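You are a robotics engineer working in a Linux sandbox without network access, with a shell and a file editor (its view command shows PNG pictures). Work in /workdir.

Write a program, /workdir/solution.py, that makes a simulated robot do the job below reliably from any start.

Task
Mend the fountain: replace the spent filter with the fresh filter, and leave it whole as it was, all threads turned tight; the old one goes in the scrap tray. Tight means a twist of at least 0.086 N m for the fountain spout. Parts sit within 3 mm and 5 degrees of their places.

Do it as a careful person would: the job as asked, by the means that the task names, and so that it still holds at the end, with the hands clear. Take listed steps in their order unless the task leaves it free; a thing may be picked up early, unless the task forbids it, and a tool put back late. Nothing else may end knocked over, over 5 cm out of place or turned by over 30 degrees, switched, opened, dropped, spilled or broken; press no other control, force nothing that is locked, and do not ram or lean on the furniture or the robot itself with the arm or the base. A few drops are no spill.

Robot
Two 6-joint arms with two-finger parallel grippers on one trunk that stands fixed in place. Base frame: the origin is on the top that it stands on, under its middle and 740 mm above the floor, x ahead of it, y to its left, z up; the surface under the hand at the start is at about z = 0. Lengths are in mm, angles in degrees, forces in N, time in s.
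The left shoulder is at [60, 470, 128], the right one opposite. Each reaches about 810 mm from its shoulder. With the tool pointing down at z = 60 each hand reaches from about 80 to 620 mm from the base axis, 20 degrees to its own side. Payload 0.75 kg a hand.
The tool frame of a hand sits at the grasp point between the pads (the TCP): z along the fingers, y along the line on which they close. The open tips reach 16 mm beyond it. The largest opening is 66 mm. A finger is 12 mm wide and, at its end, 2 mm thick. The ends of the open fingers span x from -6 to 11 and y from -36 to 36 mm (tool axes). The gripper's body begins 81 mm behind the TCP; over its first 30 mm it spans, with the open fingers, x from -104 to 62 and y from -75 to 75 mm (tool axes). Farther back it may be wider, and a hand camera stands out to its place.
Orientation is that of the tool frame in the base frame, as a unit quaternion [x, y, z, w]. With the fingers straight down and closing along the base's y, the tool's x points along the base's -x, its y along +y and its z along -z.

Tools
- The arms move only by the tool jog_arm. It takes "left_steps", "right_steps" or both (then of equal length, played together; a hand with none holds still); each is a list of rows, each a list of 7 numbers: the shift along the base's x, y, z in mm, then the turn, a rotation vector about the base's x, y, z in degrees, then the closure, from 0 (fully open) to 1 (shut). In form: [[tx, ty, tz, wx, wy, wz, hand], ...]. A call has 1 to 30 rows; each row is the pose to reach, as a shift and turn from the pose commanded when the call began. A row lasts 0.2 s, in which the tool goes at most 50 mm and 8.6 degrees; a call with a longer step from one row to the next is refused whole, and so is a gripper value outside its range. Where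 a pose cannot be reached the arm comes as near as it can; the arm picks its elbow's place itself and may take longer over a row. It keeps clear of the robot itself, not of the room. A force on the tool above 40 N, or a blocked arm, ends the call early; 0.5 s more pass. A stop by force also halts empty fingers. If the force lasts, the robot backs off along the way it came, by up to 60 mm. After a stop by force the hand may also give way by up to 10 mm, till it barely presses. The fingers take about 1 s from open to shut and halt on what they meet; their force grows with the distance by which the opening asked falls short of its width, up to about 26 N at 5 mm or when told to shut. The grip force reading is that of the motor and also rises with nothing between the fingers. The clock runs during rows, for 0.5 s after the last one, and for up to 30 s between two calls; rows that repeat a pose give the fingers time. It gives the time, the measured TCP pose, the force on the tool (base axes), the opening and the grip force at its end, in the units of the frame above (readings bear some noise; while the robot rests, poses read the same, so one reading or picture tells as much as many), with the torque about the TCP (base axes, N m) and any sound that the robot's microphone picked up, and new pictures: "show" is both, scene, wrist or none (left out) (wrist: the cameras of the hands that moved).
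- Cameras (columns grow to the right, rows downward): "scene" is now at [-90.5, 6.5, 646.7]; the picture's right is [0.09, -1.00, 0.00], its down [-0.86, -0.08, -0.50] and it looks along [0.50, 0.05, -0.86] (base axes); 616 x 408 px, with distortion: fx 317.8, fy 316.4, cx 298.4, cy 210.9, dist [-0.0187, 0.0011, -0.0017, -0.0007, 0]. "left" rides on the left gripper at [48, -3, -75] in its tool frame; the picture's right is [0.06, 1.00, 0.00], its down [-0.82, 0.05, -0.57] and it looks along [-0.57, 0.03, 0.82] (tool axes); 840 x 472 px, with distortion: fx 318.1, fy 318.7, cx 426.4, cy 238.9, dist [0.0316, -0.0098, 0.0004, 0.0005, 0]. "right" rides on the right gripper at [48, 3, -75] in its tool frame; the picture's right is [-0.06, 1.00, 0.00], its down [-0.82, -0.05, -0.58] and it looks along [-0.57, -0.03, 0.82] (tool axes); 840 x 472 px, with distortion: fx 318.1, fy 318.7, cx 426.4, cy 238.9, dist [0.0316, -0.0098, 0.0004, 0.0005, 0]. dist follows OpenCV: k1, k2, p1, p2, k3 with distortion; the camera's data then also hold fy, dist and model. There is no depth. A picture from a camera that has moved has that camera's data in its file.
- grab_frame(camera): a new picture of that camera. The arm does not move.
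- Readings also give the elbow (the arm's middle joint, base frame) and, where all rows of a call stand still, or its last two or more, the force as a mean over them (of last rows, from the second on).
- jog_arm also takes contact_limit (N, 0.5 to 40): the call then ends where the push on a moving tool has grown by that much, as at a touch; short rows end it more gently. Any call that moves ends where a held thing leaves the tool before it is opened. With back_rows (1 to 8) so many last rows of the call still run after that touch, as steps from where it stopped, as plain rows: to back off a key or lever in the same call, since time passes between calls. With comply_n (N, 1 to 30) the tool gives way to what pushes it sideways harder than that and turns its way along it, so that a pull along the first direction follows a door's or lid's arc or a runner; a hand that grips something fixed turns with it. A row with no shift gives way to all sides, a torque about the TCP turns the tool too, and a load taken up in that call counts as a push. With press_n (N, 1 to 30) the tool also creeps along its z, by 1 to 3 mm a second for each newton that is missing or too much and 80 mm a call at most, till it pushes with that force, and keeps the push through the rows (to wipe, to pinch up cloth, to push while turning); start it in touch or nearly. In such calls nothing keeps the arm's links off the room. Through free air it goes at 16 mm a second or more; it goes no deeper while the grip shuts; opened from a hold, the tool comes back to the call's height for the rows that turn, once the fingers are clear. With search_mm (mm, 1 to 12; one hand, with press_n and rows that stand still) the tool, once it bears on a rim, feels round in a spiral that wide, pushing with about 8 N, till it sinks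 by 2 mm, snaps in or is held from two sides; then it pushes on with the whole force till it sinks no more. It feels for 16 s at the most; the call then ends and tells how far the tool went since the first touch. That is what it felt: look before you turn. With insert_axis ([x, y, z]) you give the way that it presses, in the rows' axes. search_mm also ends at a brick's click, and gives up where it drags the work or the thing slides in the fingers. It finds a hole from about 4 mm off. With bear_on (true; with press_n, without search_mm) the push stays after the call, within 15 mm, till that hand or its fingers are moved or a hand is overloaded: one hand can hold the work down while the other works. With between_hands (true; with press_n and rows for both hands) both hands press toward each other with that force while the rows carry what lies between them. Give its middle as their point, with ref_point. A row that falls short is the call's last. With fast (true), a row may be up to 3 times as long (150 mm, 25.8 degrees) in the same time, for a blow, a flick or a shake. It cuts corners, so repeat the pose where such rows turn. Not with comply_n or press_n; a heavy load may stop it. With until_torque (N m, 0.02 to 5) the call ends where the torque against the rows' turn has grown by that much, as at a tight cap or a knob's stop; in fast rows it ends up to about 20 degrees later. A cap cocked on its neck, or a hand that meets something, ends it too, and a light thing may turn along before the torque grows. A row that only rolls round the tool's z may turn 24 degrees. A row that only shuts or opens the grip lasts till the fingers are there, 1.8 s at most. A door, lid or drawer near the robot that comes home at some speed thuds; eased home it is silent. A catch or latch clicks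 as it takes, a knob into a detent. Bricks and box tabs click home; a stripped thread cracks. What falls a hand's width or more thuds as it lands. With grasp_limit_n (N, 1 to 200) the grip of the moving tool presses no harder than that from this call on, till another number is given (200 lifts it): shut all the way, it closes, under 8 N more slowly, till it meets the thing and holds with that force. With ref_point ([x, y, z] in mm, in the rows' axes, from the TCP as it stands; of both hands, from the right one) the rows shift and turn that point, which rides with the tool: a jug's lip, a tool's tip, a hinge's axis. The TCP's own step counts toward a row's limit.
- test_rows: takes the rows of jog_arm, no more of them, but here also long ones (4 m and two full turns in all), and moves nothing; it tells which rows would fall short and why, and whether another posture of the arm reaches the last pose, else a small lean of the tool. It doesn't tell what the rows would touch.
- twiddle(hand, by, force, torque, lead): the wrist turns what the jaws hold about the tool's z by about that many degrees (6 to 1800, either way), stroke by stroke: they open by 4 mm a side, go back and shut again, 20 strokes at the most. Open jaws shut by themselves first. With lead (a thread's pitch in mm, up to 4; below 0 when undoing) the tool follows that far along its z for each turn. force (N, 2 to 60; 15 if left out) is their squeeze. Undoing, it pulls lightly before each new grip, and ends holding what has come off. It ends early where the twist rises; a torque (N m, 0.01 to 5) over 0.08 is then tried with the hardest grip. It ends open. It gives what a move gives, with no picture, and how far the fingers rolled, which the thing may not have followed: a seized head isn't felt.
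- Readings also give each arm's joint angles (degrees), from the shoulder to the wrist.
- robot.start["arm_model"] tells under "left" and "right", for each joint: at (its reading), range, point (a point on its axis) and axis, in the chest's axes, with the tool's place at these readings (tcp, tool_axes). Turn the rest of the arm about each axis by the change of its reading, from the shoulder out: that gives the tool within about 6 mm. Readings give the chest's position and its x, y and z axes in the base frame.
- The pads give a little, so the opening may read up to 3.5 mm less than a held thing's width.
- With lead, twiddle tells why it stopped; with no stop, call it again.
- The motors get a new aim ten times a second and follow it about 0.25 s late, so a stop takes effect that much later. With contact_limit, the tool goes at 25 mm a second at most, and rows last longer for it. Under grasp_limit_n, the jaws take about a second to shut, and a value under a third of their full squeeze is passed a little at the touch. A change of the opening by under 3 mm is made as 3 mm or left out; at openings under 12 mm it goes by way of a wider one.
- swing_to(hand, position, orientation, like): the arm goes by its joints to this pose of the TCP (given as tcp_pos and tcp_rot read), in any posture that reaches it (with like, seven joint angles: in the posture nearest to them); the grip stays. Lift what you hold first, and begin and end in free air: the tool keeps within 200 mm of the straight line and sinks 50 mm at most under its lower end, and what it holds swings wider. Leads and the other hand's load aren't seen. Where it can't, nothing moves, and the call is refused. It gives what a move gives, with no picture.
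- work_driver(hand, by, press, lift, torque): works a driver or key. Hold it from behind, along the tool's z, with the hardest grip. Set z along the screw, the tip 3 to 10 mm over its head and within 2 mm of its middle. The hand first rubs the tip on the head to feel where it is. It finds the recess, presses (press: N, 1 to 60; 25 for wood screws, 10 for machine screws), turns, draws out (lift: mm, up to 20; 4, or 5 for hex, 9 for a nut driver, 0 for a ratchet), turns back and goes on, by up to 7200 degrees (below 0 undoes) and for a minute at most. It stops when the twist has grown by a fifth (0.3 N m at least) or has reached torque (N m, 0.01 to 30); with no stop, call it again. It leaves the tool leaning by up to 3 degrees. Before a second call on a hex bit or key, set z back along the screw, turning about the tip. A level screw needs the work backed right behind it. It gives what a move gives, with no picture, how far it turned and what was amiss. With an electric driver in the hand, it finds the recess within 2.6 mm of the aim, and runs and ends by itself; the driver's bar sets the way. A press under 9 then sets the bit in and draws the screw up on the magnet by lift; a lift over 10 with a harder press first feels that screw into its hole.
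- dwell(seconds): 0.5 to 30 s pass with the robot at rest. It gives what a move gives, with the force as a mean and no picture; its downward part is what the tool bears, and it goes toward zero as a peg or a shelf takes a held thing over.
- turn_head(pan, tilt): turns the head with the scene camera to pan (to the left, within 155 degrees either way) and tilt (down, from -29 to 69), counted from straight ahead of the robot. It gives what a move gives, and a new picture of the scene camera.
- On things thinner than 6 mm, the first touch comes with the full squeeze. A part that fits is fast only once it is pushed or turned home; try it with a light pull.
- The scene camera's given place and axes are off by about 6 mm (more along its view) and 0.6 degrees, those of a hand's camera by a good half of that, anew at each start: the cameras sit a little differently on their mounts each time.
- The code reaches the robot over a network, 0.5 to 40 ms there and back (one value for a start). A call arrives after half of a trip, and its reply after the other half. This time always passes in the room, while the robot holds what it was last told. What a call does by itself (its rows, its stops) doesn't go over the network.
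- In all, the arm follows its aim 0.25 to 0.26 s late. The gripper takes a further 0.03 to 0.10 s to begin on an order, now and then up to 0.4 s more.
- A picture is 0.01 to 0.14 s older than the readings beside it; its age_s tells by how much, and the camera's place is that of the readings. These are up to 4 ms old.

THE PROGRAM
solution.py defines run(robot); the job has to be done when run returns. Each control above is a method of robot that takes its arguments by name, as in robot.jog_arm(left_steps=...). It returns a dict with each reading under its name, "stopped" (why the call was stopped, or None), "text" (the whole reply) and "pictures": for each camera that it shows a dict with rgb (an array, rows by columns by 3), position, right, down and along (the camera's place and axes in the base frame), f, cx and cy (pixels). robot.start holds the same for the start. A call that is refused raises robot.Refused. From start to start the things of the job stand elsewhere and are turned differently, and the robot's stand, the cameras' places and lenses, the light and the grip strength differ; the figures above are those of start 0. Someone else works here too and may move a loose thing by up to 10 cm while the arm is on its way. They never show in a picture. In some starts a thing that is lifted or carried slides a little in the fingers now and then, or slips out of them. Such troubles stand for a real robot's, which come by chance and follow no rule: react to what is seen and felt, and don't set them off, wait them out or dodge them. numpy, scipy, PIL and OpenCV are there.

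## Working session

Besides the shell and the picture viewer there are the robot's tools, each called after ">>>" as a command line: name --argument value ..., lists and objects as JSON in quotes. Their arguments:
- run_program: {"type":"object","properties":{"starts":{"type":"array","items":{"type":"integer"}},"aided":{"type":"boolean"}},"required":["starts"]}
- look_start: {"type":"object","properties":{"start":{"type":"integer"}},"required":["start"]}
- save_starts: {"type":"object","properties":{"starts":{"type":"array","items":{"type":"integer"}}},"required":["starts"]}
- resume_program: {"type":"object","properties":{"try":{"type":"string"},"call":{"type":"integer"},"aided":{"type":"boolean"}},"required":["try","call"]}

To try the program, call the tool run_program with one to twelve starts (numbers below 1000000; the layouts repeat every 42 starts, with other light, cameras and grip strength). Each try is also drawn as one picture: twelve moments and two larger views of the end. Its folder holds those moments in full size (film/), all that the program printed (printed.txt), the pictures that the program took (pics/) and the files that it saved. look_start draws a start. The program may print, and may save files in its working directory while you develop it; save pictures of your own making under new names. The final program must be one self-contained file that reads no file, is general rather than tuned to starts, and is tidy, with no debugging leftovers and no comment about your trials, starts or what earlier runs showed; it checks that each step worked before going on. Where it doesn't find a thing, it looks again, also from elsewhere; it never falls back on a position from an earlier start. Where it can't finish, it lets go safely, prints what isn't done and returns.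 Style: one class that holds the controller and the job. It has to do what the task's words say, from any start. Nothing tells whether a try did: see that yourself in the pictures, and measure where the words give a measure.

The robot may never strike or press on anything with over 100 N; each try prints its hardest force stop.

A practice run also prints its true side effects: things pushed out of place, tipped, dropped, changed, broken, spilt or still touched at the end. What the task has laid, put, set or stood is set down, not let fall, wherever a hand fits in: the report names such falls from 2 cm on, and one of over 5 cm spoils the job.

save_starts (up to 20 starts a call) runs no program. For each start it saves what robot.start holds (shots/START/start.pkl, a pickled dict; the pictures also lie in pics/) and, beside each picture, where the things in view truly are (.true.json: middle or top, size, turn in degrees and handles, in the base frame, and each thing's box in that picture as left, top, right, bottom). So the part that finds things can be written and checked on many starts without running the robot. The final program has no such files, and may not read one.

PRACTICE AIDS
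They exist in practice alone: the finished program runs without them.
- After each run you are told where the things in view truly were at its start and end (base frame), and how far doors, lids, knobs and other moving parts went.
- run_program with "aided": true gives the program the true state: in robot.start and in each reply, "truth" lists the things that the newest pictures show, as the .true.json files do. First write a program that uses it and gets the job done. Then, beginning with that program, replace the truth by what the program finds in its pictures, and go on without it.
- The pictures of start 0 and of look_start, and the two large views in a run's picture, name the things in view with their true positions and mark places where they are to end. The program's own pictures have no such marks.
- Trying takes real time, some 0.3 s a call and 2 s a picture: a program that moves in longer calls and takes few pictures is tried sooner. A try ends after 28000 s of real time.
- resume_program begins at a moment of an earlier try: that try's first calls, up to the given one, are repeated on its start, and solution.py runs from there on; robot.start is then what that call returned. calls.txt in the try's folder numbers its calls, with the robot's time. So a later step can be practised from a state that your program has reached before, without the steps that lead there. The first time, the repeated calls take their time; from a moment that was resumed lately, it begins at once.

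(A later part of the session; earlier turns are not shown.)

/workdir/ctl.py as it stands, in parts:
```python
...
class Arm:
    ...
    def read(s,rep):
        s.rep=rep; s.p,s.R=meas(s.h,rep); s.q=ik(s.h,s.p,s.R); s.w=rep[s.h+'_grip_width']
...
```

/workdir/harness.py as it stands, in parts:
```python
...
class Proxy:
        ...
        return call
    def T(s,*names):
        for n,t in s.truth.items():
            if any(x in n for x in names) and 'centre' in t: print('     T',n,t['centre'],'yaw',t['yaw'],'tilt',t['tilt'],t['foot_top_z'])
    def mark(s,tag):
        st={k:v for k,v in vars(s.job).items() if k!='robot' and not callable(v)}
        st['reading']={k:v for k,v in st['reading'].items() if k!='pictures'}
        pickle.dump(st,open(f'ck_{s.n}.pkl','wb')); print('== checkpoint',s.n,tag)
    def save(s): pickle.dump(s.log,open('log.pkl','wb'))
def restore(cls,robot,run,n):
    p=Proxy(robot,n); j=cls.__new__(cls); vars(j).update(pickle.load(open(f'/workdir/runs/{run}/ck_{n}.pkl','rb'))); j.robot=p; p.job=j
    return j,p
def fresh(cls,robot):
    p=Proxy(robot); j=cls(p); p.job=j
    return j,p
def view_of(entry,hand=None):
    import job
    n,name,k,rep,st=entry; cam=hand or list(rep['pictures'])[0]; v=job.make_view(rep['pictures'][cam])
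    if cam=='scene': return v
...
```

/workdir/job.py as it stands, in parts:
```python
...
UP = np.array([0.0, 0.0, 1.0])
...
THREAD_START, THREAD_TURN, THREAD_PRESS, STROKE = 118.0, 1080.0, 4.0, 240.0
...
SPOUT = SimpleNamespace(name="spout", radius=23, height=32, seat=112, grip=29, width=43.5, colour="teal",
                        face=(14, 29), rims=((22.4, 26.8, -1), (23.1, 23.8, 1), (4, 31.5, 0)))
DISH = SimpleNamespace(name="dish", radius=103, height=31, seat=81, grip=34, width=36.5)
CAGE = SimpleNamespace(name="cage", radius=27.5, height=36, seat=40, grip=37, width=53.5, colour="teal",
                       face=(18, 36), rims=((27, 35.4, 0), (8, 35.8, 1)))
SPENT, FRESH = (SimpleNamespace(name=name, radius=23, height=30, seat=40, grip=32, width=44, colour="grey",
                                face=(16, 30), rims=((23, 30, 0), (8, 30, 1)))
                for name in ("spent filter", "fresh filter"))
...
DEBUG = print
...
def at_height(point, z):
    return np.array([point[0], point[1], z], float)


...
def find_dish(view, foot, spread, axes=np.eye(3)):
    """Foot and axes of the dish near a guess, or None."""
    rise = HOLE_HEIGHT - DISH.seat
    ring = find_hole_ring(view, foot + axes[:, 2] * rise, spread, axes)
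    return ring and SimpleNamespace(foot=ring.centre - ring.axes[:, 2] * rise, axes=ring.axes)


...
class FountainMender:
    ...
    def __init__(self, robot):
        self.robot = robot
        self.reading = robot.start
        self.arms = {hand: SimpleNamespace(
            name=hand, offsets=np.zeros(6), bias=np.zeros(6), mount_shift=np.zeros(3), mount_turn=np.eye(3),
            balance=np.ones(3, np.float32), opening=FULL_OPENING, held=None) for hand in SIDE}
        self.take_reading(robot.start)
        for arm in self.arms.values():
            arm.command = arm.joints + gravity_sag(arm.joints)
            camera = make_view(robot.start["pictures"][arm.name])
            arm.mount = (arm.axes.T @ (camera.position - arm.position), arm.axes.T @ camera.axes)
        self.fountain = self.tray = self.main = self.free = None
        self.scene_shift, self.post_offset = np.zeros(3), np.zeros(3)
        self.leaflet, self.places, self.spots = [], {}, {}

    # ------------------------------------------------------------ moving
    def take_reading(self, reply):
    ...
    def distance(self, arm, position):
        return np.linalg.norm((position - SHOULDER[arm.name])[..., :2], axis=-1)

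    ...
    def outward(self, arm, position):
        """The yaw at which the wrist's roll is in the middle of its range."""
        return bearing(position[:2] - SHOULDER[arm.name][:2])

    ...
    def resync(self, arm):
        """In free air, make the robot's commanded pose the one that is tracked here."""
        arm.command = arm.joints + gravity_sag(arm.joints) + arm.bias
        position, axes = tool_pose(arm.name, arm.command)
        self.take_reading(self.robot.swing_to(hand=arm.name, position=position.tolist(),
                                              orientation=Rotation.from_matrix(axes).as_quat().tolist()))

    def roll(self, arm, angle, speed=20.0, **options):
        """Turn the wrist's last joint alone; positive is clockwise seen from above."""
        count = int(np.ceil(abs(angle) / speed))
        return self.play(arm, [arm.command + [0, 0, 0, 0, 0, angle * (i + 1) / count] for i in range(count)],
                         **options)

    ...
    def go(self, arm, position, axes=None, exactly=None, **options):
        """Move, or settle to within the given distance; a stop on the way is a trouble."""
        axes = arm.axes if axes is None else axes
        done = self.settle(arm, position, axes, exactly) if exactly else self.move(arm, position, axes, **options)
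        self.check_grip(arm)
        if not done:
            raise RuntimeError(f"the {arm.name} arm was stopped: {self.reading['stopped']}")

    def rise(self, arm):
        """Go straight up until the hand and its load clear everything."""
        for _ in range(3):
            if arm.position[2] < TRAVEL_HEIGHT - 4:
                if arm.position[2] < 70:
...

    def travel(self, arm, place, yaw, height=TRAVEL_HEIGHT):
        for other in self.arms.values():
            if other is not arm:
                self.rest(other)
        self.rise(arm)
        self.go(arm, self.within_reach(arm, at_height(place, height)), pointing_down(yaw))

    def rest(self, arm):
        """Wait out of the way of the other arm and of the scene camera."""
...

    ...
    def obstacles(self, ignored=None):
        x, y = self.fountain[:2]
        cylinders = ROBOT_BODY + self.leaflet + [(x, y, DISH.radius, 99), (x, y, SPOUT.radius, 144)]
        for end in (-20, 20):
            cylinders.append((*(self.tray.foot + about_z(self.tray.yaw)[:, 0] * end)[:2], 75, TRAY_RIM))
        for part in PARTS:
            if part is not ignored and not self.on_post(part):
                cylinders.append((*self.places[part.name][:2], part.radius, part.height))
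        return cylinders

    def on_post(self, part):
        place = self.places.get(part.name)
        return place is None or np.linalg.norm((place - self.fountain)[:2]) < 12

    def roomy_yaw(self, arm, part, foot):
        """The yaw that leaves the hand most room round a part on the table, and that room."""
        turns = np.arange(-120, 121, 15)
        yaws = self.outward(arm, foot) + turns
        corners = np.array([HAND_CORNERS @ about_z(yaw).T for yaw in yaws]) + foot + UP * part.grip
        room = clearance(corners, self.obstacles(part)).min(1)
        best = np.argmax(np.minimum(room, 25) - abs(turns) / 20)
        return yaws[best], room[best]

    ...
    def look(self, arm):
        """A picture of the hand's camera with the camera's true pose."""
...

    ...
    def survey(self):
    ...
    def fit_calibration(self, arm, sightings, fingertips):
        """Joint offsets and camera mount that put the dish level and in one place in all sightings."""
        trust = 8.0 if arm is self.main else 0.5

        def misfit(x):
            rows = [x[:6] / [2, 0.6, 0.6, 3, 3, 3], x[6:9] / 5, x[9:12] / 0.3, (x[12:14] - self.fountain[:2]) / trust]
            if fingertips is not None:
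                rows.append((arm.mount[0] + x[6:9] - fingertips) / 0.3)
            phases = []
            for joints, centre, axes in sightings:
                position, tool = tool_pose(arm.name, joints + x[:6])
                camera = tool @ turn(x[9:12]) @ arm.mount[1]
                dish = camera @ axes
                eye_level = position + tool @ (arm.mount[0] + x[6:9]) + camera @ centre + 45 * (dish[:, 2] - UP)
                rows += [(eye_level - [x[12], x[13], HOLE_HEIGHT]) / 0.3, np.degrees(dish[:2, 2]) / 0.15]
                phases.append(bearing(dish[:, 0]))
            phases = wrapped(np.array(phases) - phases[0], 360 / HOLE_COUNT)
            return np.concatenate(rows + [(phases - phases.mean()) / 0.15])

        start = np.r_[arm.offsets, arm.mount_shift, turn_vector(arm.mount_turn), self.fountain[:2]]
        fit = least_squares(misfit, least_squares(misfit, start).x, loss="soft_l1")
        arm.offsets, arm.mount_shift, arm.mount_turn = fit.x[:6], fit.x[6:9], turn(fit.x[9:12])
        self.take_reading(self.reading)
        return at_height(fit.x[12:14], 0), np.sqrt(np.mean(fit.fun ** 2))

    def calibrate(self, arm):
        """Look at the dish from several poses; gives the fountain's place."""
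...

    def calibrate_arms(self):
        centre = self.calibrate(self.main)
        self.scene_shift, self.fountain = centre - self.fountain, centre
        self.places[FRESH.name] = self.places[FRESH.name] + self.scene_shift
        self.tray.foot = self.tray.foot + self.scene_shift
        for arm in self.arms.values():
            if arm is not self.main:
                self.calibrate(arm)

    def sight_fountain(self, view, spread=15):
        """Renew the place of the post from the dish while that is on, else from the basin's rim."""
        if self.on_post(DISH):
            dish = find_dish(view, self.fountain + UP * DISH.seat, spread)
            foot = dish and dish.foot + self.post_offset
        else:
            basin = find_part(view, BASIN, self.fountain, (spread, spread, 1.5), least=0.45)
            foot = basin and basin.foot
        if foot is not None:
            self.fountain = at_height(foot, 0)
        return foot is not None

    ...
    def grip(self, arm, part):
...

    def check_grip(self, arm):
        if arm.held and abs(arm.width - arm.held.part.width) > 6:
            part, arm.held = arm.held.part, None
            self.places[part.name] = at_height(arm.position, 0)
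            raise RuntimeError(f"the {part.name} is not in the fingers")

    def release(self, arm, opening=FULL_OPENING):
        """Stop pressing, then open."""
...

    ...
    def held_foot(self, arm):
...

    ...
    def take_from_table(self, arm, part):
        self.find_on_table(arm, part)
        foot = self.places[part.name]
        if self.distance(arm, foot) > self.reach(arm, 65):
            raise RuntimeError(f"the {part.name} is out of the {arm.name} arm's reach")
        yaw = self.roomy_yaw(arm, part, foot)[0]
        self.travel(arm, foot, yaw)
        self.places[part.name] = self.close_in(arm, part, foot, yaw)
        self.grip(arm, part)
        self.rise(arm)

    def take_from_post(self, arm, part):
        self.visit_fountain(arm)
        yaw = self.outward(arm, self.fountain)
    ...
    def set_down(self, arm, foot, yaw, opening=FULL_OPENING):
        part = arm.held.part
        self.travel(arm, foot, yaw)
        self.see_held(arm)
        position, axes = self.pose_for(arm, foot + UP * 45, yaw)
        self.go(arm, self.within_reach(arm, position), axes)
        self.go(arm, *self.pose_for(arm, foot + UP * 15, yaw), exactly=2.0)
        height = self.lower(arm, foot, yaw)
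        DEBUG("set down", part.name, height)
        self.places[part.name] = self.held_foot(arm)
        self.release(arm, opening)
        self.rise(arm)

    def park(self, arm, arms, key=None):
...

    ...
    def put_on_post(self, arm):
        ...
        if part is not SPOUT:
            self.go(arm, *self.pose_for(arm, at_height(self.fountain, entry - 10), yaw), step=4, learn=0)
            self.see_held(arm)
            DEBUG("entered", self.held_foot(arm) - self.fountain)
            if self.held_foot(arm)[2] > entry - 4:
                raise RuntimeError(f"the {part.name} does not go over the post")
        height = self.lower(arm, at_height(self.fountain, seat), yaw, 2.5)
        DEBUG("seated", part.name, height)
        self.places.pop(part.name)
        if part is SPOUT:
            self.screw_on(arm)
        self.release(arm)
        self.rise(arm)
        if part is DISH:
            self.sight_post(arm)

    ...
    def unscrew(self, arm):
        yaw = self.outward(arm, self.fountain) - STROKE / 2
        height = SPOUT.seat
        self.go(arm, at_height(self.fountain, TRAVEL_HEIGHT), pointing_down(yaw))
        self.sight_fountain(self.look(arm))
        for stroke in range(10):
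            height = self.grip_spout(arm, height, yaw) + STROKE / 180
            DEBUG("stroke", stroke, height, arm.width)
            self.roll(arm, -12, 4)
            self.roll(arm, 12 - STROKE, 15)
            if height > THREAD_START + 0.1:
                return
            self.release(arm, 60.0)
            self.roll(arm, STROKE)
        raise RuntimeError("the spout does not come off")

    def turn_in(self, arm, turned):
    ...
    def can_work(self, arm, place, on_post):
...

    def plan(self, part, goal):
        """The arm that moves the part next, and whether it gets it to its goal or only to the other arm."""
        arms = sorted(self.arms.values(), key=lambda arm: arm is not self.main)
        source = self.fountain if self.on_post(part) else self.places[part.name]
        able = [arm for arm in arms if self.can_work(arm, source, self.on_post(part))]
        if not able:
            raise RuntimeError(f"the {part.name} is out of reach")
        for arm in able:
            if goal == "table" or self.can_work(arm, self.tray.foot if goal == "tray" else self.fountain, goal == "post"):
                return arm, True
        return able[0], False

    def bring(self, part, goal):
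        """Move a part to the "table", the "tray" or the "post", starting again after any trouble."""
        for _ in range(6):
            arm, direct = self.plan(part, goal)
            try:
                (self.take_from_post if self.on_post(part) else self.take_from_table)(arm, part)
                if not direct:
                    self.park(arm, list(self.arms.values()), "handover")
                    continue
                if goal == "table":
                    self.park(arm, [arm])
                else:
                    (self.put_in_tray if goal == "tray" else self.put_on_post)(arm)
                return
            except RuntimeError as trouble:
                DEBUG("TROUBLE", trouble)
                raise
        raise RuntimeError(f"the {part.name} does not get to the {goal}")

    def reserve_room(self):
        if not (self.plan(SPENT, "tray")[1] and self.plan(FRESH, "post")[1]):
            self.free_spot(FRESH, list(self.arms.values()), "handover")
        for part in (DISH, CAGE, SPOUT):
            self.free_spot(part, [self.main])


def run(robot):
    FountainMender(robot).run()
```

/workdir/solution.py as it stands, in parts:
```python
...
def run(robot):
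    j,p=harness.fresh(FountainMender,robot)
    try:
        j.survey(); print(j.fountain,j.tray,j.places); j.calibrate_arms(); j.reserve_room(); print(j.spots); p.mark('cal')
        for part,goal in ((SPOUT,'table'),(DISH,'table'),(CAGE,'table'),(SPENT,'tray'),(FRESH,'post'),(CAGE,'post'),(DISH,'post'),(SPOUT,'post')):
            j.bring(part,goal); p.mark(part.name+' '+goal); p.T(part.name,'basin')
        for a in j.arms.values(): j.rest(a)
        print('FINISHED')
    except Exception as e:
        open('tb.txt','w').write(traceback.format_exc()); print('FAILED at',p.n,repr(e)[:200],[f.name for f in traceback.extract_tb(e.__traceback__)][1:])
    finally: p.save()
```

View /workdir/runs/023_start4/film.png

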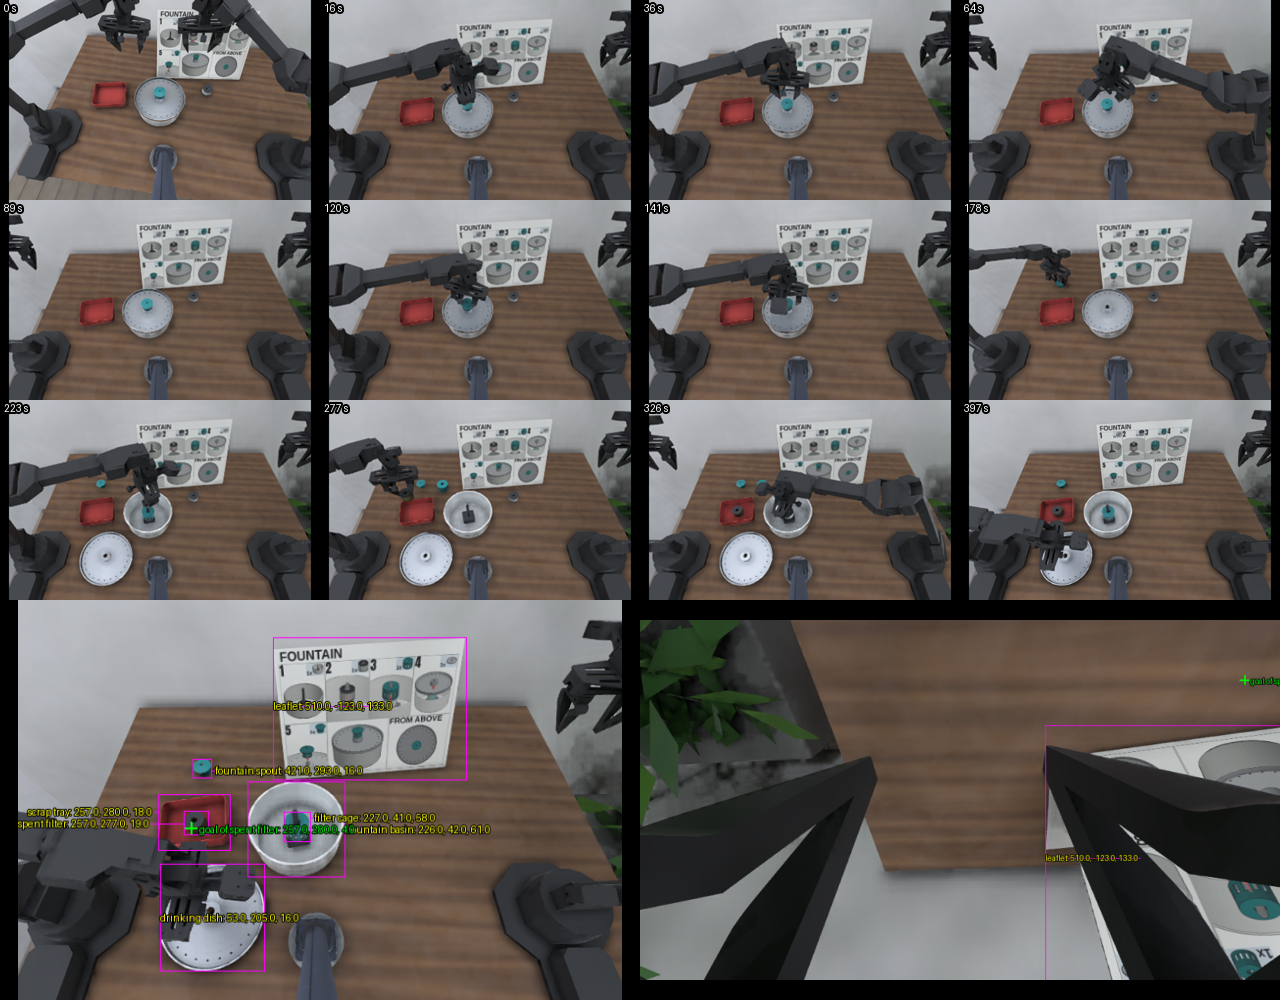

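```bash
cd /workdir
python - <<'EOF'
s=open('job.py').read()
def rep(a,b,n=1):
    global s
    assert s.count(a)==n,(a,s.count(a))
    s=s.replace(a,b)
rep('''        self.leaflet, self.places, self.spots = [], {}, {}
''','''        self.leaflet, self.places, self.spots, self.yaws = [], {}, {}, {}
        self.stack = [SPENT, CAGE, DISH, SPOUT]
''')
rep('''            if part is not ignored and not self.on_post(part):
''','''            if part is not ignored and part.name in self.places:
''')
rep('''    def on_post(self, part):
        place = self.places.get(part.name)
        return place is None or np.linalg.norm((place - self.fountain)[:2]) < 12

''','')
rep('''        best = np.argmax(np.minimum(room, 25) - abs(turns) / 20)
''','''        best = np.argmax(np.minimum(room, 25) - abs(yaws - self.yaws.get(part.name, yaws[8])) / 20)
''')
rep('''        trust = 8.0 if arm is self.main else 0.5

''','')
rep('''(x[12:14] - self.fountain[:2]) / trust]''','''(x[12:14] - self.fountain[:2]) / 15]''')
a=s.index('    def calibrate_arms(self):'); b=s.index('    def sight_fountain(')
s=s[:a]+'''    def calibrate_arms(self):
        """Each arm sees how far off the fountain is but not quite in which direction; the two distances tell."""
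        sights = [(arm, self.calibrate(arm)) for arm in self.arms.values()]

        def misfit(centre):
            return np.ravel([(self.distance(arm, at_height(centre, 0)) - self.distance(arm, seen),
                              (self.outward(arm, centre) - self.outward(arm, seen) + arm.offsets[0]) / 2)
                             for arm, seen in sights])

        centre = at_height(least_squares(misfit, self.fountain[:2]).x, 0)
        for arm, seen in sights:
            arm.offsets[0] += self.outward(arm, centre) - self.outward(arm, seen)
        self.take_reading(self.reading)
        DEBUG("fountain", centre, misfit(centre[:2]))
        self.scene_shift, self.fountain = centre - self.fountain, centre
        self.places[FRESH.name] = self.places[FRESH.name] + self.scene_shift
        self.tray.foot = self.tray.foot + self.scene_shift

'''+s[b:]
rep('''        if self.on_post(DISH):
            dish =''','''        if DISH in self.stack:
            dish =''')
rep('''        if arm.held and abs(arm.width - arm.held.part.width) > 6:
            part, arm.held = arm.held.part, None
            self.places[part.name] = at_height(arm.position, 0)
''','''        if arm.held and (abs(arm.width - arm.held.part.width) > 6 or "left the tool" in str(self.reading["stopped"])):
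            part, arm.held = arm.held.part, None
            DEBUG("LOST", part.name, arm.position, arm.width)
            self.places[part.name] = at_height(arm.position, 0)
''')
rep('''        self.grip(arm, part)
        self.rise(arm)

    def take_from_post''','''        self.grip(arm, part)
        del self.places[part.name]
        self.rise(arm)

    def take_from_post''')
rep('''        self.rise(arm)
        self.places[part.name] = at_height(self.fountain, 0) + [1000, 0, 0]
''','''        self.stack.remove(part)
        self.rise(arm)
''')
rep('''        self.places[part.name] = self.held_foot(arm)
''','''        self.places[part.name], self.yaws[part.name] = self.held_foot(arm), yaw
''')
rep('''        self.places.pop(part.name)
''','''        self.stack.append(part)
''')
rep('''            if height > THREAD_START + 0.1:
                return
            self.release(arm, 60.0)
            self.roll(arm, STROKE)
        raise RuntimeError("the spout does not come off")
''','''            if ((stroke + 1) * STROKE > THREAD_TURN or height > THREAD_START + 0.9) and self.lifts_off(arm):
                return
            self.release(arm, 60.0)
            self.roll(arm, STROKE)
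        raise RuntimeError("the spout does not come off")

    def lifts_off(self, arm):
        """Lift the spout a little, and let it down again if the dish comes along."""
        position, axes = arm.position, arm.axes
        heights = []
        for lift in (0, 7):
            if lift:
                self.go(arm, position + UP * lift, axes, step=3, learn=0)
            dish = find_dish(self.look(arm), self.fountain + UP * DISH.seat, 15)
            heights.append(dish.foot[2] if dish else np.nan)
        DEBUG("lift test", heights, arm.position[2] - position[2])
        if heights[1] - heights[0] < 0.3 * (arm.position[2] - position[2]):
            return True
        self.go(arm, position - UP, axes, step=3, learn=0)
        return False
''')
a=s.index('    def plan(self, part, goal):'); b=s.index('    def reserve_room(')
s=s[:a]+'''    def plan(self, part, goal):
        """The arm that moves the part next, and whether it gets it to its goal or only to the other arm."""
        arms = sorted(self.arms.values(), key=lambda arm: arm is not self.main)
        able = [arm for arm in arms if arm.held] or [
            arm for arm in arms if self.can_work(arm, self.places.get(part.name, self.fountain), part in self.stack)]
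        if not able:
            raise RuntimeError(f"the {part.name} is out of reach")
        for arm in able:
            if goal == "table" or self.can_work(arm, self.tray.foot if goal == "tray" else self.fountain, goal == "post"):
                return arm, True
        return able[0], False

    def recover(self, arm, part):
        """Get clear after a trouble, and see whether the part is on the post."""
        if not arm.held:
            self.release(arm)
        self.rise(arm)
        self.resync(arm)
        place = self.places.get(part.name, self.fountain)
        if part in self.stack:
            self.stack.remove(part)
        if not arm.held and np.linalg.norm((place - self.fountain)[:2]) < 30:
            self.places.pop(part.name, None)
            self.stack.append(part)

    def bring(self, part, goal):
        """Move a part to the "table", the "tray" or the "post", starting again after any trouble."""
        for _ in range(6):
            arm, direct = self.plan(part, goal)
            try:
                if not arm.held:
                    (self.take_from_post if part in self.stack else self.take_from_table)(arm, part)
                if not direct:
                    self.park(arm, list(self.arms.values()), "handover")
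                    continue
                if goal == "table":
                    self.park(arm, [arm])
                else:
                    (self.put_in_tray if goal == "tray" else self.put_on_post)(arm)
                return
            except RuntimeError as trouble:
                print(f"Trying again: {trouble}.")
                self.trouble(arm, part)
                self.recover(arm, part)
        raise RuntimeError(f"the {part.name} does not get to the {goal}")

    def trouble(self, arm, part):
        pass

'''+s[b:]
open('job.py','w').write(s)
EOF
grep -n "on_post" job.py
cat > dev_full.py <<'EOF'
import sys; sys.path.insert(0,'/workdir')
from job import *
import job, harness, traceback
def run(robot):
    j,p=harness.fresh(FountainMender,robot)
    log=open('debug.txt','w')
    job.DEBUG=lambda *a: print(p.n,*a,file=log,flush=True)
    def trouble(arm,part):
        print('   at call',p.n,[f.name for f in traceback.extract_tb(sys.exc_info()[2])][1:],arm.position); j.look(arm); p.mark('trouble'); p.T(part.name,'basin')
    j.trouble=trouble
    try:
        j.survey(); job.DEBUG(j.fountain,j.tray,j.places); j.calibrate_arms(); j.reserve_room(); job.DEBUG(j.spots); p.mark('cal',log)
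        for part,goal in ((SPOUT,'table'),(DISH,'table'),(CAGE,'table'),(SPENT,'tray'),(FRESH,'post'),(CAGE,'post'),(DISH,'post'),(SPOUT,'post')):
            j.bring(part,goal); p.mark(part.name+' '+goal,log); p.T(part.name,'basin',file=log)
        for a in j.arms.values(): j.rest(a)
        print('FINISHED')
    except Exception as e:
        open('tb.txt','w').write(traceback.format_exc()); print('FAILED at',p.n,repr(e)[:200],[f.name for f in traceback.extract_tb(e.__traceback__)][1:])
    finally: p.save(); log.close()
EOF
python - <<'EOF'
s=open('/workdir/harness.py').read()
s=s.replace("def T(s,*names):","def T(s,*names,file=None):").replace("t['tilt'],t['foot_top_z'])","t['tilt'],t['foot_top_z'],file=file)")
s=s.replace("def mark(s,tag):","def mark(s,tag,file=None):").replace("print('== checkpoint',s.n,tag)","print('== checkpoint',s.n,tag,file=file)")
s=s.replace("    j.robot=p; p.job=j","XX")
s=s.replace("""j.robot=p; p.job=j
    return j,p
def fresh""","""j.robot=p; p.job=j
    import job
    by={q.name:q for q in job.PARTS}
    if hasattr(j,'stack'): j.stack=[by[q.name] for q in j.stack]
    for a in j.arms.values():
        if a.held: a.held.part=by[a.held.part.name]
    return j,p
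def fresh""")
open('/workdir/harness.py','w').write(s)
EOF
cp dev_full.py solution.py; python -c "import solution"
```

```text
951:    def put_on_post(self, arm):
1073:    def can_work(self, arm, place, on_post):
1074:        return self.distance(arm, place) < self.reach(arm, 168 if on_post else 100)
1114:                    (self.put_in_tray if goal == "tray" else self.put_on_post)(arm)
```

>>> run_program --starts '[1,2,3,4,5,6,7,8,10,11,12,13]' --aided true

```text
start 1: the program ran to its end; ended at 569 s after 384 calls; force stops 0; side effects: none; picture: runs/024_start1/film.png
truly, at the start (base frame, mm): fountain basin middle [167.0, -4.0, 61.0], turned -86.0 degrees; fresh filter middle [300.0, -168.0, 15.0], turned -25.0 degrees; drinking dish middle [167.0, -4.0, 97.0], turned -86.0 degrees; fountain spout middle [167.0, -4.0, 128.0], turned -86.0 degrees; scrap top [160.0, 259.0, 4.0], turned -123.0 degrees; leaflet middle [489.0, -140.0, 133.0], turned -90.0 degrees; scrap tray middle [160.0, 259.0, 18.0], turned -123.0 degrees
truly, at the end (base frame, mm): fountain basin middle [167.0, -4.0, 61.0], turned -86.0 degrees; drinking dish middle [167.0, -4.0, 97.0], turned -87.0 degrees; fountain spout middle [167.0, -4.0, 128.0], turned 25.0 degrees; spent filter middle [162.0, 255.0, 19.0], turned -46.0 degrees; scrap top [160.0, 259.0, 4.0], turned -123.0 degrees; scrap tray middle [160.0, 259.0, 18.0], turned -123.0 degrees; leaflet middle [489.0, -140.0, 133.0], turned -90.0 degrees
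FINISHED

start 2: the program ran to its end; ended at 629 s after 428 calls; force stops 0; side effects: none; picture: runs/024_start2/film.png
truly, at the start (base frame, mm): fountain basin middle [228.0, 40.0, 61.0], turned -142.0 degrees; fresh filter middle [211.0, -144.0, 15.0], turned 12.0 degrees; drinking dish middle [228.0, 40.0, 97.0], turned -142.0 degrees; fountain spout middle [228.0, 40.0, 128.0], turned -142.0 degrees; scrap top [269.0, 324.0, 4.0], turned -122.0 degrees; scrap tray middle [269.0, 324.0, 18.0], turned -122.0 degrees; leaflet middle [502.0, 119.0, 133.0], turned -94.0 degrees
truly, at the end (base frame, mm): fountain basin middle [225.0, 41.0, 61.0], turned -144.0 degrees; drinking dish middle [225.0, 41.0, 97.0], turned -145.0 degrees; fountain spout middle [225.0, 41.0, 128.0], turned -57.0 degrees; spent filter middle [269.0, 322.0, 19.0], turned -107.0 degrees; scrap top [269.0, 324.0, 4.0], turned -122.0 degrees; scrap tray middle [269.0, 324.0, 18.0], turned -122.0 degrees; leaflet middle [502.0, 119.0, 133.0], turned -94.0 degrees
Trying again: the spout is no longer where it was.
   at call 304 ['take_from_table', 'close_in'] [311.41 495.78  58.03]
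== checkpoint 305 trouble
     T fountain basin [228.0, 40.0, 61.0] yaw -142.0 tilt 0 [0.0, 123.0]
     T fountain spout [346.0, 544.0, 16.0] yaw -69.0 tilt 0 [0.0, 32.0]
FINISHED

start 3: the program ran to its end; ended at 577 s after 398 calls; force stops 0; side effects: none; picture: runs/024_start3/film.png
truly, at the start (base frame, mm): fountain basin middle [210.0, 17.0, 61.0], turned -66.0 degrees; fresh filter middle [289.0, -239.0, 15.0], turned 126.0 degrees; drinking dish middle [210.0, 17.0, 97.0], turned -66.0 degrees; fountain spout middle [210.0, 17.0, 128.0], turned -66.0 degrees; scrap top [259.0, 269.0, 4.0], turned -121.0 degrees; scrap tray middle [259.0, 269.0, 18.0], turned -121.0 degrees; leaflet middle [509.0, -171.0, 133.0], turned -98.0 degrees
truly, at the end (base frame, mm): fountain basin middle [207.0, 18.0, 61.0], turned -68.0 degrees; drinking dish middle [207.0, 18.0, 97.0], turned -67.0 degrees; fountain spout middle [207.0, 18.0, 128.0], turned 43.0 degrees; spent filter middle [258.0, 270.0, 19.0], turned -25.0 degrees; scrap top [259.0, 269.0, 4.0], turned -121.0 degrees; scrap tray middle [259.0, 269.0, 18.0], turned -121.0 degrees; leaflet middle [509.0, -171.0, 133.0], turned -98.0 degrees
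FINISHED

start 4: the program ran to its end; ended at 569 s after 384 calls; force stops 0; side effects: none; picture: runs/024_start4/film.png
truly, at the start (base frame, mm): fountain basin middle [226.0, 42.0, 61.0], turned -79.0 degrees; fresh filter middle [341.0, -174.0, 15.0], turned 174.0 degrees; drinking dish middle [226.0, 42.0, 97.0], turned -79.0 degrees; fountain spout middle [226.0, 42.0, 128.0], turned -79.0 degrees; scrap top [257.0, 280.0, 4.0], turned -80.0 degrees; leaflet middle [510.0, -123.0, 133.0], turned -84.0 degrees; scrap tray middle [257.0, 280.0, 18.0], turned -80.0 degrees
truly, at the end (base frame, mm): fountain basin middle [222.0, 45.0, 61.0], turned -83.0 degrees; drinking dish middle [222.0, 45.0, 97.0], turned -87.0 degrees; fountain spout middle [222.0, 45.0, 128.0], turned 32.0 degrees; spent filter middle [258.0, 279.0, 19.0], turned -1.0 degrees; scrap top [257.0, 280.0, 4.0], turned -80.0 degrees; scrap tray middle [257.0, 280.0, 18.0], turned -80.0 degrees; leaflet middle [510.0, -123.0, 133.0], turned -84.0 degrees
FINISHED

start 5: the program ran to its end; ended at 649 s after 441 calls; force stops 0; side effects: none; picture: runs/024_start5/film.png
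truly, at the start (base frame, mm): fountain basin middle [307.0, -57.0, 61.0], turned -87.0 degrees; fresh filter middle [341.0, -234.0, 15.0], turned 82.0 degrees; drinking dish middle [307.0, -57.0, 97.0], turned -87.0 degrees; fountain spout middle [307.0, -57.0, 128.0], turned -87.0 degrees; scrap top [288.0, 412.0, 4.0], turned -55.0 degrees; leaflet middle [580.0, 152.0, 133.0], turned -84.0 degrees; scrap tray middle [288.0, 412.0, 18.0], turned -55.0 degrees
truly, at the end (base frame, mm): fountain basin middle [306.0, -58.0, 61.0], turned -87.0 degrees; drinking dish middle [306.0, -58.0, 97.0], turned -87.0 degrees; fountain spout middle [306.0, -58.0, 128.0], turned 22.0 degrees; spent filter middle [290.0, 413.0, 19.0], turned -41.0 degrees; scrap top [288.0, 412.0, 4.0], turned -55.0 degrees; scrap tray middle [288.0, 412.0, 18.0], turned -55.0 degrees; leaflet middle [580.0, 152.0, 133.0], turned -84.0 degrees
Trying again: the spent filter is no longer where it was.
   at call 197 ['take_from_table', 'close_in'] [174.94  63.69  60.21]
== checkpoint 198 trouble
     T fountain basin [307.0, -57.0, 61.0] yaw -87.0 tilt 0 [0.0, 123.0]
     T spent filter [125.0, 98.0, 15.0] yaw -37.0 tilt 0 [0.0, 30.0]
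   !! 242 jog_arm ['stopped in row 7 (right hand): the held thing left the tool; the commanded pose is now the measured one']
Trying again: the fresh filter is not in the fingers.
   at call 242 ['take_from_table', 'rise', 'go', 'check_grip'] [ 351.61 -229.37   88.4 ]
== checkpoint 243 trouble
     T fountain basin [307.0, -57.0, 61.0] yaw -87.0 tilt 0 [0.0, 123.0]
     T fresh filter [331.0, -232.0, 15.0] yaw 85.0 tilt 0 [0.0, 30.0]
FINISHED

start 6: the program ran to its end; ended at 581 s after 396 calls; force stops 0; side effects: none; picture: runs/024_start6/film.png
truly, at the start (base frame, mm): fountain basin middle [257.0, 3.0, 61.0], turned -35.0 degrees; fresh filter middle [349.0, -249.0, 15.0], turned 150.0 degrees; drinking dish middle [257.0, 3.0, 97.0], turned -35.0 degrees; fountain spout middle [257.0, 3.0, 128.0], turned -35.0 degrees; scrap top [333.0, 262.0, 4.0], turned -128.0 degrees; scrap tray middle [333.0, 262.0, 18.0], turned -128.0 degrees; leaflet middle [559.0, -75.0, 133.0], turned -88.0 degrees
truly, at the end (base frame, mm): fountain basin middle [257.0, -1.0, 61.0], turned -38.0 degrees; drinking dish middle [257.0, -1.0, 97.0], turned -39.0 degrees; fountain spout middle [257.0, -1.0, 128.0], turned 74.0 degrees; spent filter middle [333.0, 261.0, 19.0], turned -4.0 degrees; scrap top [333.0, 262.0, 4.0], turned -128.0 degrees; scrap tray middle [333.0, 262.0, 18.0], turned -128.0 degrees
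FINISHED

start 7: the program ran to its end; ended at 592 s after 399 calls; force stops 0; side effects: none; picture: runs/024_start7/film.png
truly, at the start (base frame, mm): fountain basin middle [209.0, -44.0, 61.0], turned -61.0 degrees; fresh filter middle [259.0, -228.0, 15.0], turned -52.0 degrees; drinking dish middle [209.0, -44.0, 97.0], turned -61.0 degrees; fountain spout middle [209.0, -44.0, 128.0], turned -61.0 degrees; scrap top [249.0, 292.0, 4.0], turned -82.0 degrees; leaflet middle [508.0, -52.0, 133.0], turned -95.0 degrees; scrap tray middle [249.0, 292.0, 18.0], turned -82.0 degrees
truly, at the end (base frame, mm): fountain basin middle [204.0, -44.0, 61.0], turned -57.0 degrees; drinking dish middle [204.0, -44.0, 97.0], turned -60.0 degrees; fountain spout middle [204.0, -44.0, 128.0], turned 52.0 degrees; spent filter middle [250.0, 290.0, 19.0], turned 23.0 degrees; scrap top [249.0, 292.0, 4.0], turned -82.0 degrees; scrap tray middle [249.0, 292.0, 18.0], turned -82.0 degrees
FINISHED

start 8: the program ran to its end; ended at 608 s after 408 calls; force stops 0; side effects: none; picture: runs/024_start8/film.png
truly, at the start (base frame, mm): fountain basin middle [218.0, -19.0, 61.0], turned -44.0 degrees; fresh filter middle [204.0, -282.0, 15.0], turned 168.0 degrees; drinking dish middle [218.0, -19.0, 97.0], turned -44.0 degrees; fountain spout middle [218.0, -19.0, 128.0], turned -44.0 degrees; scrap top [297.0, 250.0, 4.0], turned -61.0 degrees; leaflet middle [520.0, -18.0, 133.0], turned -89.0 degrees; scrap tray middle [297.0, 250.0, 18.0], turned -61.0 degrees
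truly, at the end (base frame, mm): fountain basin middle [215.0, -20.0, 61.0], turned -41.0 degrees; drinking dish middle [215.0, -20.0, 97.0], turned -40.0 degrees; fountain spout middle [215.0, -20.0, 128.0], turned 70.0 degrees; spent filter middle [296.0, 250.0, 19.0], turned 57.0 degrees; scrap top [297.0, 250.0, 4.0], turned -61.0 degrees; scrap tray middle [297.0, 250.0, 18.0], turned -61.0 degrees
FINISHED

start 10: the program ran to its end; ended at 621 s after 424 calls; force stops 0; side effects: none; picture: runs/024_start10/film.png
truly, at the start (base frame, mm): fountain basin middle [301.0, 5.0, 61.0], turned -135.0 degrees; fresh filter middle [321.0, -225.0, 15.0], turned -123.0 degrees; drinking dish middle [301.0, 5.0, 97.0], turned -135.0 degrees; fountain spout middle [301.0, 5.0, 128.0], turned -135.0 degrees; scrap top [201.0, 269.0, 4.0], turned -101.0 degrees; scrap tray middle [201.0, 269.0, 18.0], turned -101.0 degrees; leaflet middle [594.0, 5.0, 133.0], turned -88.0 degrees
truly, at the end (base frame, mm): fountain basin middle [299.0, 6.0, 61.0], turned -136.0 degrees; drinking dish middle [299.0, 7.0, 97.0], turned -137.0 degrees; fountain spout middle [299.0, 6.0, 128.0], turned -26.0 degrees; spent filter middle [202.0, 268.0, 19.0], turned -84.0 degrees; scrap top [201.0, 269.0, 4.0], turned -101.0 degrees; scrap tray middle [201.0, 269.0, 18.0], turned -101.0 degrees
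FINISHED

start 11: the program ran to its end; ended at 582 s after 401 calls; force stops 0; side effects: none; picture: runs/024_start11/film.png
truly, at the start (base frame, mm): fountain basin middle [278.0, 149.0, 61.0], turned -90.0 degrees; fresh filter middle [191.0, -130.0, 15.0], turned 86.0 degrees; drinking dish middle [278.0, 149.0, 97.0], turned -90.0 degrees; fountain spout middle [278.0, 149.0, 128.0], turned -90.0 degrees; scrap top [287.0, 395.0, 4.0], turned -78.0 degrees; scrap tray middle [287.0, 395.0, 18.0], turned -78.0 degrees
truly, at the end (base frame, mm): fountain basin middle [278.0, 150.0, 61.0], turned -90.0 degrees; drinking dish middle [278.0, 150.0, 97.0], turned -90.0 degrees; fountain spout middle [278.0, 150.0, 128.0], turned 21.0 degrees; spent filter middle [290.0, 395.0, 19.0], turned -23.0 degrees; scrap top [287.0, 395.0, 4.0], turned -78.0 degrees; scrap tray middle [287.0, 395.0, 18.0], turned -78.0 degrees
FINISHED

start 12: the program ran to its end; ended at 618 s after 417 calls; force stops 0; side effects: none; picture: runs/024_start12/film.png
truly, at the start (base frame, mm): fountain basin middle [300.0, 18.0, 61.0], turned -57.0 degrees; fresh filter middle [310.0, -247.0, 15.0], turned -18.0 degrees; drinking dish middle [300.0, 18.0, 97.0], turned -57.0 degrees; fountain spout middle [300.0, 18.0, 128.0], turned -57.0 degrees; scrap top [334.0, 325.0, 4.0], turned -69.0 degrees; leaflet middle [560.0, -25.0, 133.0], turned -91.0 degrees; scrap tray middle [334.0, 325.0, 18.0], turned -69.0 degrees
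truly, at the end (base frame, mm): fountain basin middle [299.0, 20.0, 61.0], turned -57.0 degrees; drinking dish middle [299.0, 20.0, 97.0], turned -57.0 degrees; fountain spout middle [299.0, 20.0, 128.0], turned 60.0 degrees; spent filter middle [335.0, 326.0, 19.0], turned 23.0 degrees; scrap top [334.0, 325.0, 4.0], turned -69.0 degrees; scrap tray middle [334.0, 325.0, 18.0], turned -69.0 degrees
FINISHED

start 13: the program ran to its end; ended at 565 s after 389 calls; force stops 0; side effects: none; picture: runs/024_start13/film.png
truly, at the start (base frame, mm): fountain basin middle [317.0, 21.0, 61.0], turned -49.0 degrees; fresh filter middle [82.0, -78.0, 15.0], turned -156.0 degrees; drinking dish middle [317.0, 21.0, 97.0], turned -49.0 degrees; fountain spout middle [317.0, 21.0, 128.0], turned -49.0 degrees; scrap top [329.0, 315.0, 4.0], turned -102.0 degrees; scrap tray middle [329.0, 315.0, 18.0], turned -102.0 degrees; leaflet middle [584.0, -10.0, 133.0], turned -87.0 degrees
truly, at the end (base frame, mm): fountain basin middle [317.0, 23.0, 61.0], turned -49.0 degrees; drinking dish middle [317.0, 23.0, 97.0], turned -46.0 degrees; fountain spout middle [317.0, 23.0, 128.0], turned 63.0 degrees; spent filter middle [330.0, 315.0, 19.0], turned 2.0 degrees; scrap top [329.0, 315.0, 4.0], turned -102.0 degrees; scrap tray middle [329.0, 315.0, 18.0], turned -102.0 degrees
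FINISHED
```

```bash
cd /workdir
for n in 1 2 3 4 5 6 7 8 10 11 12 13; do echo "--- $n"; grep -E "twists|lift test|fountain \[|^[0-9]+ (left|right) |post \[|LOST" runs/024_start$n/debug.txt | cut -c1-170; done
```

```text
--- 1
25 left 8 [164.64  -6.34   0.  ] 0.41387167119390533 [-0.38  0.15 -0.19 -1.62 -0.89  1.7 ] [0.82 1.24 4.58] [ 47.64  -1.68 -69.91]
45 right 8 [167.01  -4.79   0.  ] 0.5104599030435165 [ 0.3  -0.47 -0.26 -0.91 -0.24  0.45] [ 1.16  0.47 -0.97] [ 48.42   3.   -76.07]
45 fountain [169.2   -5.31   0.  ] [-0.01  0.36 -0.01 -0.12]
106 lift test [np.float64(81.09223668783677), np.float64(80.9979790892528)] 5.9065357587139715
280 post [169.77  -5.6   81.19] (array([169.71,  -6.08,   0.21]), np.float64(0.6))
380 twists [0.11 0.1  0.09 0.11 0.12 0.15 0.27 0.38] after 1089.5
--- 2
25 left 8 [227.56  44.15   0.  ] 0.5440457980437596 [-0.3  -0.04  0.13  2.62  1.14  0.45] [ 3.73  6.07 -7.62] [ 51.08   1.93 -82.18]
45 right 8 [223.85  38.66   0.  ] 0.4098545630903717 [-1.08  0.06 -0.28  1.1   3.2  -1.67] [-0.03  2.86  0.94] [ 47.76   4.97 -73.98]
45 fountain [218.17  40.52   0.  ] [ 0.04 -1.41  0.06  0.1 ]
105 lift test [np.float64(81.09895977641676), np.float64(80.95477845945632)] 5.9799703832594275
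298 post [218.34  40.31  81.02] (array([218.1 ,  40.86,   0.03]), np.float64(0.6))
424 twists [0.12 0.13 0.1  0.11 0.18 0.25 0.28 0.4 ] after 1091.0
--- 3
25 left 8 [202.5  13.4   0. ] 0.35119743242721085 [-1.4   0.16 -0.09  0.4  -0.65 -0.71] [-2.44 -0.23  1.9 ] [ 45.24  -4.33 -72.41]
45 right 8 [206.01  21.1    0.  ] 0.42989026605828395 [ 0.66 -0.08  0.08  1.67 -1.85  0.97] [ 2.07  3.11 -2.46] [ 49.85   5.24 -77.42]
45 fountain [216.17  17.93   0.  ] [-0.04  1.02 -0.04 -0.86]
101 lift test [np.float64(81.18747096557192), np.float64(81.1220199774212)] 6.503531457016294
293 post [215.74  17.96  80.84] (array([215.97,  18.33,  -0.14]), np.float64(0.6))
394 twists [0.13 0.09 0.12 0.13 0.16 0.21 0.32 0.37] after 1092.5
--- 4
25 left 8 [232.67  41.6    0.  ] 0.41432407951819417 [-1.11 -0.07 -0.01  1.86 -3.18  2.45] [ 4.12 -2.87  0.32] [ 53.17  -6.14 -74.25]
45 right 8 [233.81  35.54   0.  ] 0.4696844025205944 [ 0.39  0.49 -0.26 -4.05  0.24 -3.67] [-3.6   2.61  5.99] [ 44.67   4.96 -69.09]
45 fountain [225.27  38.55   0.  ] [ 0.14 -1.55  0.15  1.17]
101 lift test [np.float64(81.02136587277259), np.float64(80.9079506185594)] 6.589751622682002
276 post [225.22  38.49  81.12] (array([224.81,  39.12,   0.13]), np.float64(0.6))
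380 twists [0.11 0.11 0.11 0.13 0.12 0.18 0.29 0.32] after 1094.0
--- 5
24 left 8 [315.92 -54.82   0.  ] 0.37874698548791874 [ 0.39  0.08  0.02  0.7  -1.17  0.12] [-6.18  0.87  6.57] [ 41.7   -3.36 -67.94]
44 right 8 [316.77 -56.53   0.  ] 0.5043587476048449 [-1.3  -0.06 -0.25  2.81 -1.88  0.64] [-1.91  1.63  1.8 ] [ 45.91   4.04 -73.39]
44 fountain [314.78 -55.33   0.  ] [-0.04  0.07 -0.03 -0.38]
103 lift test [np.float64(81.11234082976449), np.float64(80.92433931901168)] 6.46928975003479
242 LOST fresh filter [ 351.61 -229.37   88.4 ] 25.2
334 post [314.44 -56.01  80.75] (array([314.51, -55.77,  -0.23]), np.float64(0.68))
437 twists [0.12 0.12 0.12 0.13 0.23 0.27 0.33 0.45] after 1091.0
--- 6
25 left 8 [250.73  -4.38   0.  ] 0.41937337308450234 [-1.   -0.1   0.18 -2.13 -2.33  3.76] [ 5.41  2.15 -6.19] [ 53.93  -1.33 -80.5 ]
45 right 8 [251.46  11.39   0.  ] 0.4541922001474931 [ 0.52 -0.14  0.02  3.35 -1.96  3.34] [0.31 1.99 0.31] [ 48.73   4.36 -74.72]
45 fountain [269.51   3.71   0.  ] [-0.09  1.79 -0.09 -1.91]
103 lift test [np.float64(81.00163328780869), np.float64(81.18091465535447)] 4.581677280699779
278 post [269.14   4.2   81.13] None
392 twists [0.11 0.1  0.1  0.08 0.2  0.23 0.29 0.39] after 1097.0
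--- 7
25 left 8 [212.69 -45.82   0.  ] 0.5565035789614289 [ 0.43 -0.01 -0.47 -2.03 -0.61 -5.12] [ 6.41  1.12 -5.34] [ 54.    -2.91 -79.69]
45 right 8 [208.13 -34.86   0.  ] 0.506355128928976 [-1.32 -0.4  -0.36  7.07 -1.24  2.  ] [3.13 2.6  1.34] [ 50.71   4.43 -73.7 ]
45 fountain [225.78 -41.51   0.  ] [-0.24  1.69 -0.22 -3.01]
103 lift test [np.float64(81.01453536993625), np.float64(80.8929933237572)] 7.479202880594073
293 post [226.31 -41.21  80.75] (array([225.72, -41.8 ,  -0.23]), np.float64(0.6))
395 twists [0.1  0.13 0.09 0.13 0.1  0.15 0.26 0.32] after 1088.0
--- 8
25 left 8 [217.3  -24.71   0.  ] 0.46511316502489525 [ 0.28 -0.24 -0.18 -3.58 -2.03 -3.27] [0.02 3.74 2.99] [ 46.8    0.72 -71.6 ]
45 right 8 [218.96 -18.4    0.  ] 0.37840486736575313 [ 0.42  0.17 -0.02 -0.25 -0.71  0.64] [-2.89 -2.95  3.19] [ 44.44  -0.45 -71.89]
45 fountain [227.06 -21.42   0.  ] [-0.08  1.28 -0.08 -0.82]
107 lift test [np.float64(80.92272253231125), np.float64(81.02152312070722)] 5.194849904943965
289 post [227.05 -20.35  81.03] (array([227.79, -21.6 ,   0.05]), np.float64(0.68))
404 twists [0.17 0.13 0.14 0.08 0.19 0.21 0.29 0.39] after 1089.5
--- 10
25 left 8 [309.66   6.61   0.  ] 0.4224721294008675 [ 0.64 -0.11  0.23 -0.72 -1.91  0.63] [ 4.09 -1.06 -4.73] [ 53.19  -3.87 -79.51]
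45 right 8 [303.83   4.82   0.  ] 1.1511437940151374 [-1.01  0.04 -0.49  1.77  0.67 -1.8 ] [-3.25  1.35  2.28] [ 45.56   4.18 -72.49]
45 fountain [305.01   4.18   0.  ] [-0.04 -0.25 -0.02 -0.65]
111 lift test [np.float64(80.98361254221629), np.float64(81.04635981036816)] 7.784524818776191
298 post [304.97   5.31  81.08] (array([304.04,   5.44,   0.09]), np.float64(0.6666666666666666))
420 twists [0.1  0.1  0.12 0.11 0.07 0.16 0.27 0.38] after 1091.0
--- 11
25 left 8 [275.19 144.76   0.  ] 0.4669415950546049 [ 0.3  -0.28  0.39 -2.78 -0.6  -1.41] [ 3.85  1.27 -5.26] [ 52.1   -0.49 -79.54]
44 right 8 [279.43 150.74   0.  ] 0.5687052430106238 [ 0.53 -0.03 -0.08 -0.39 -1.16  1.56] [ 1.16 -2.57 -1.46] [ 49.32   0.7  -76.29]
44 fountain [282.33 149.64   0.  ] [-0.03  1.42 -0.07 -0.  ]
103 lift test [np.float64(81.08109560744734), np.float64(80.92983497303592)] 5.911156859541677
299 post [282.95 150.09  80.82] (array([282.16, 150.3 ,  -0.16]), np.float64(0.6))
397 twists [0.12 0.1  0.11 0.08 0.14 0.17 0.3  0.39] after 1089.5
--- 12
25 left 8 [303.01   9.46   0.  ] 0.5235264949387323 [ 0.25  0.34 -0.63 -4.31 -2.47 -3.45] [ 3.07 -3.27 -3.16] [ 50.27  -4.59 -77.58]
45 right 8 [300.04  22.04   0.  ] 0.4326553636680596 [-0.05  0.16  0.12  1.82 -1.27 -0.84] [-5.56  0.26  3.72] [ 42.01   3.09 -71.38]
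45 fountain [313.42  15.2    0.  ] [-0.08  1.43 -0.08 -1.6 ]
117 lift test [np.float64(80.72659564249537), np.float64(80.69942258577848)] 6.02596168850809
306 post [313.27  15.75  80.77] (array([312.77,  15.81,  -0.21]), np.float64(0.6))
413 twists [0.13 0.11 0.11 0.12 0.17 0.22 0.29 0.39] after 1092.5
--- 13
25 left 8 [311.31  22.74   0.  ] 0.5640219403802386 [-0.83 -0.17  0.38  2.48  1.15 -1.12] [ 1.93  1.89 -2.66] [ 49.61  -2.06 -77.18]
45 right 8 [314.15  18.85   0.  ] 0.46097622597346016 [ 0.59  0.29 -0.08 -2.07  1.01 -0.51] [0.31 2.07 2.77] [ 48.08   3.98 -72.27]
45 fountain [309.16  21.47   0.  ] [ 0.06 -0.69  0.06  0.88]
105 lift test [np.float64(80.820297925248), np.float64(80.93347155468022)] 5.8804318745208946
278 post [309.71  22.96  81.  ] (array([309.5 ,  23.23,   0.01]), np.float64(0.6666666666666666))
385 twists [0.08 0.12 0.07 0.13 0.17 0.2  0.25 0.34] after 1091.0
```

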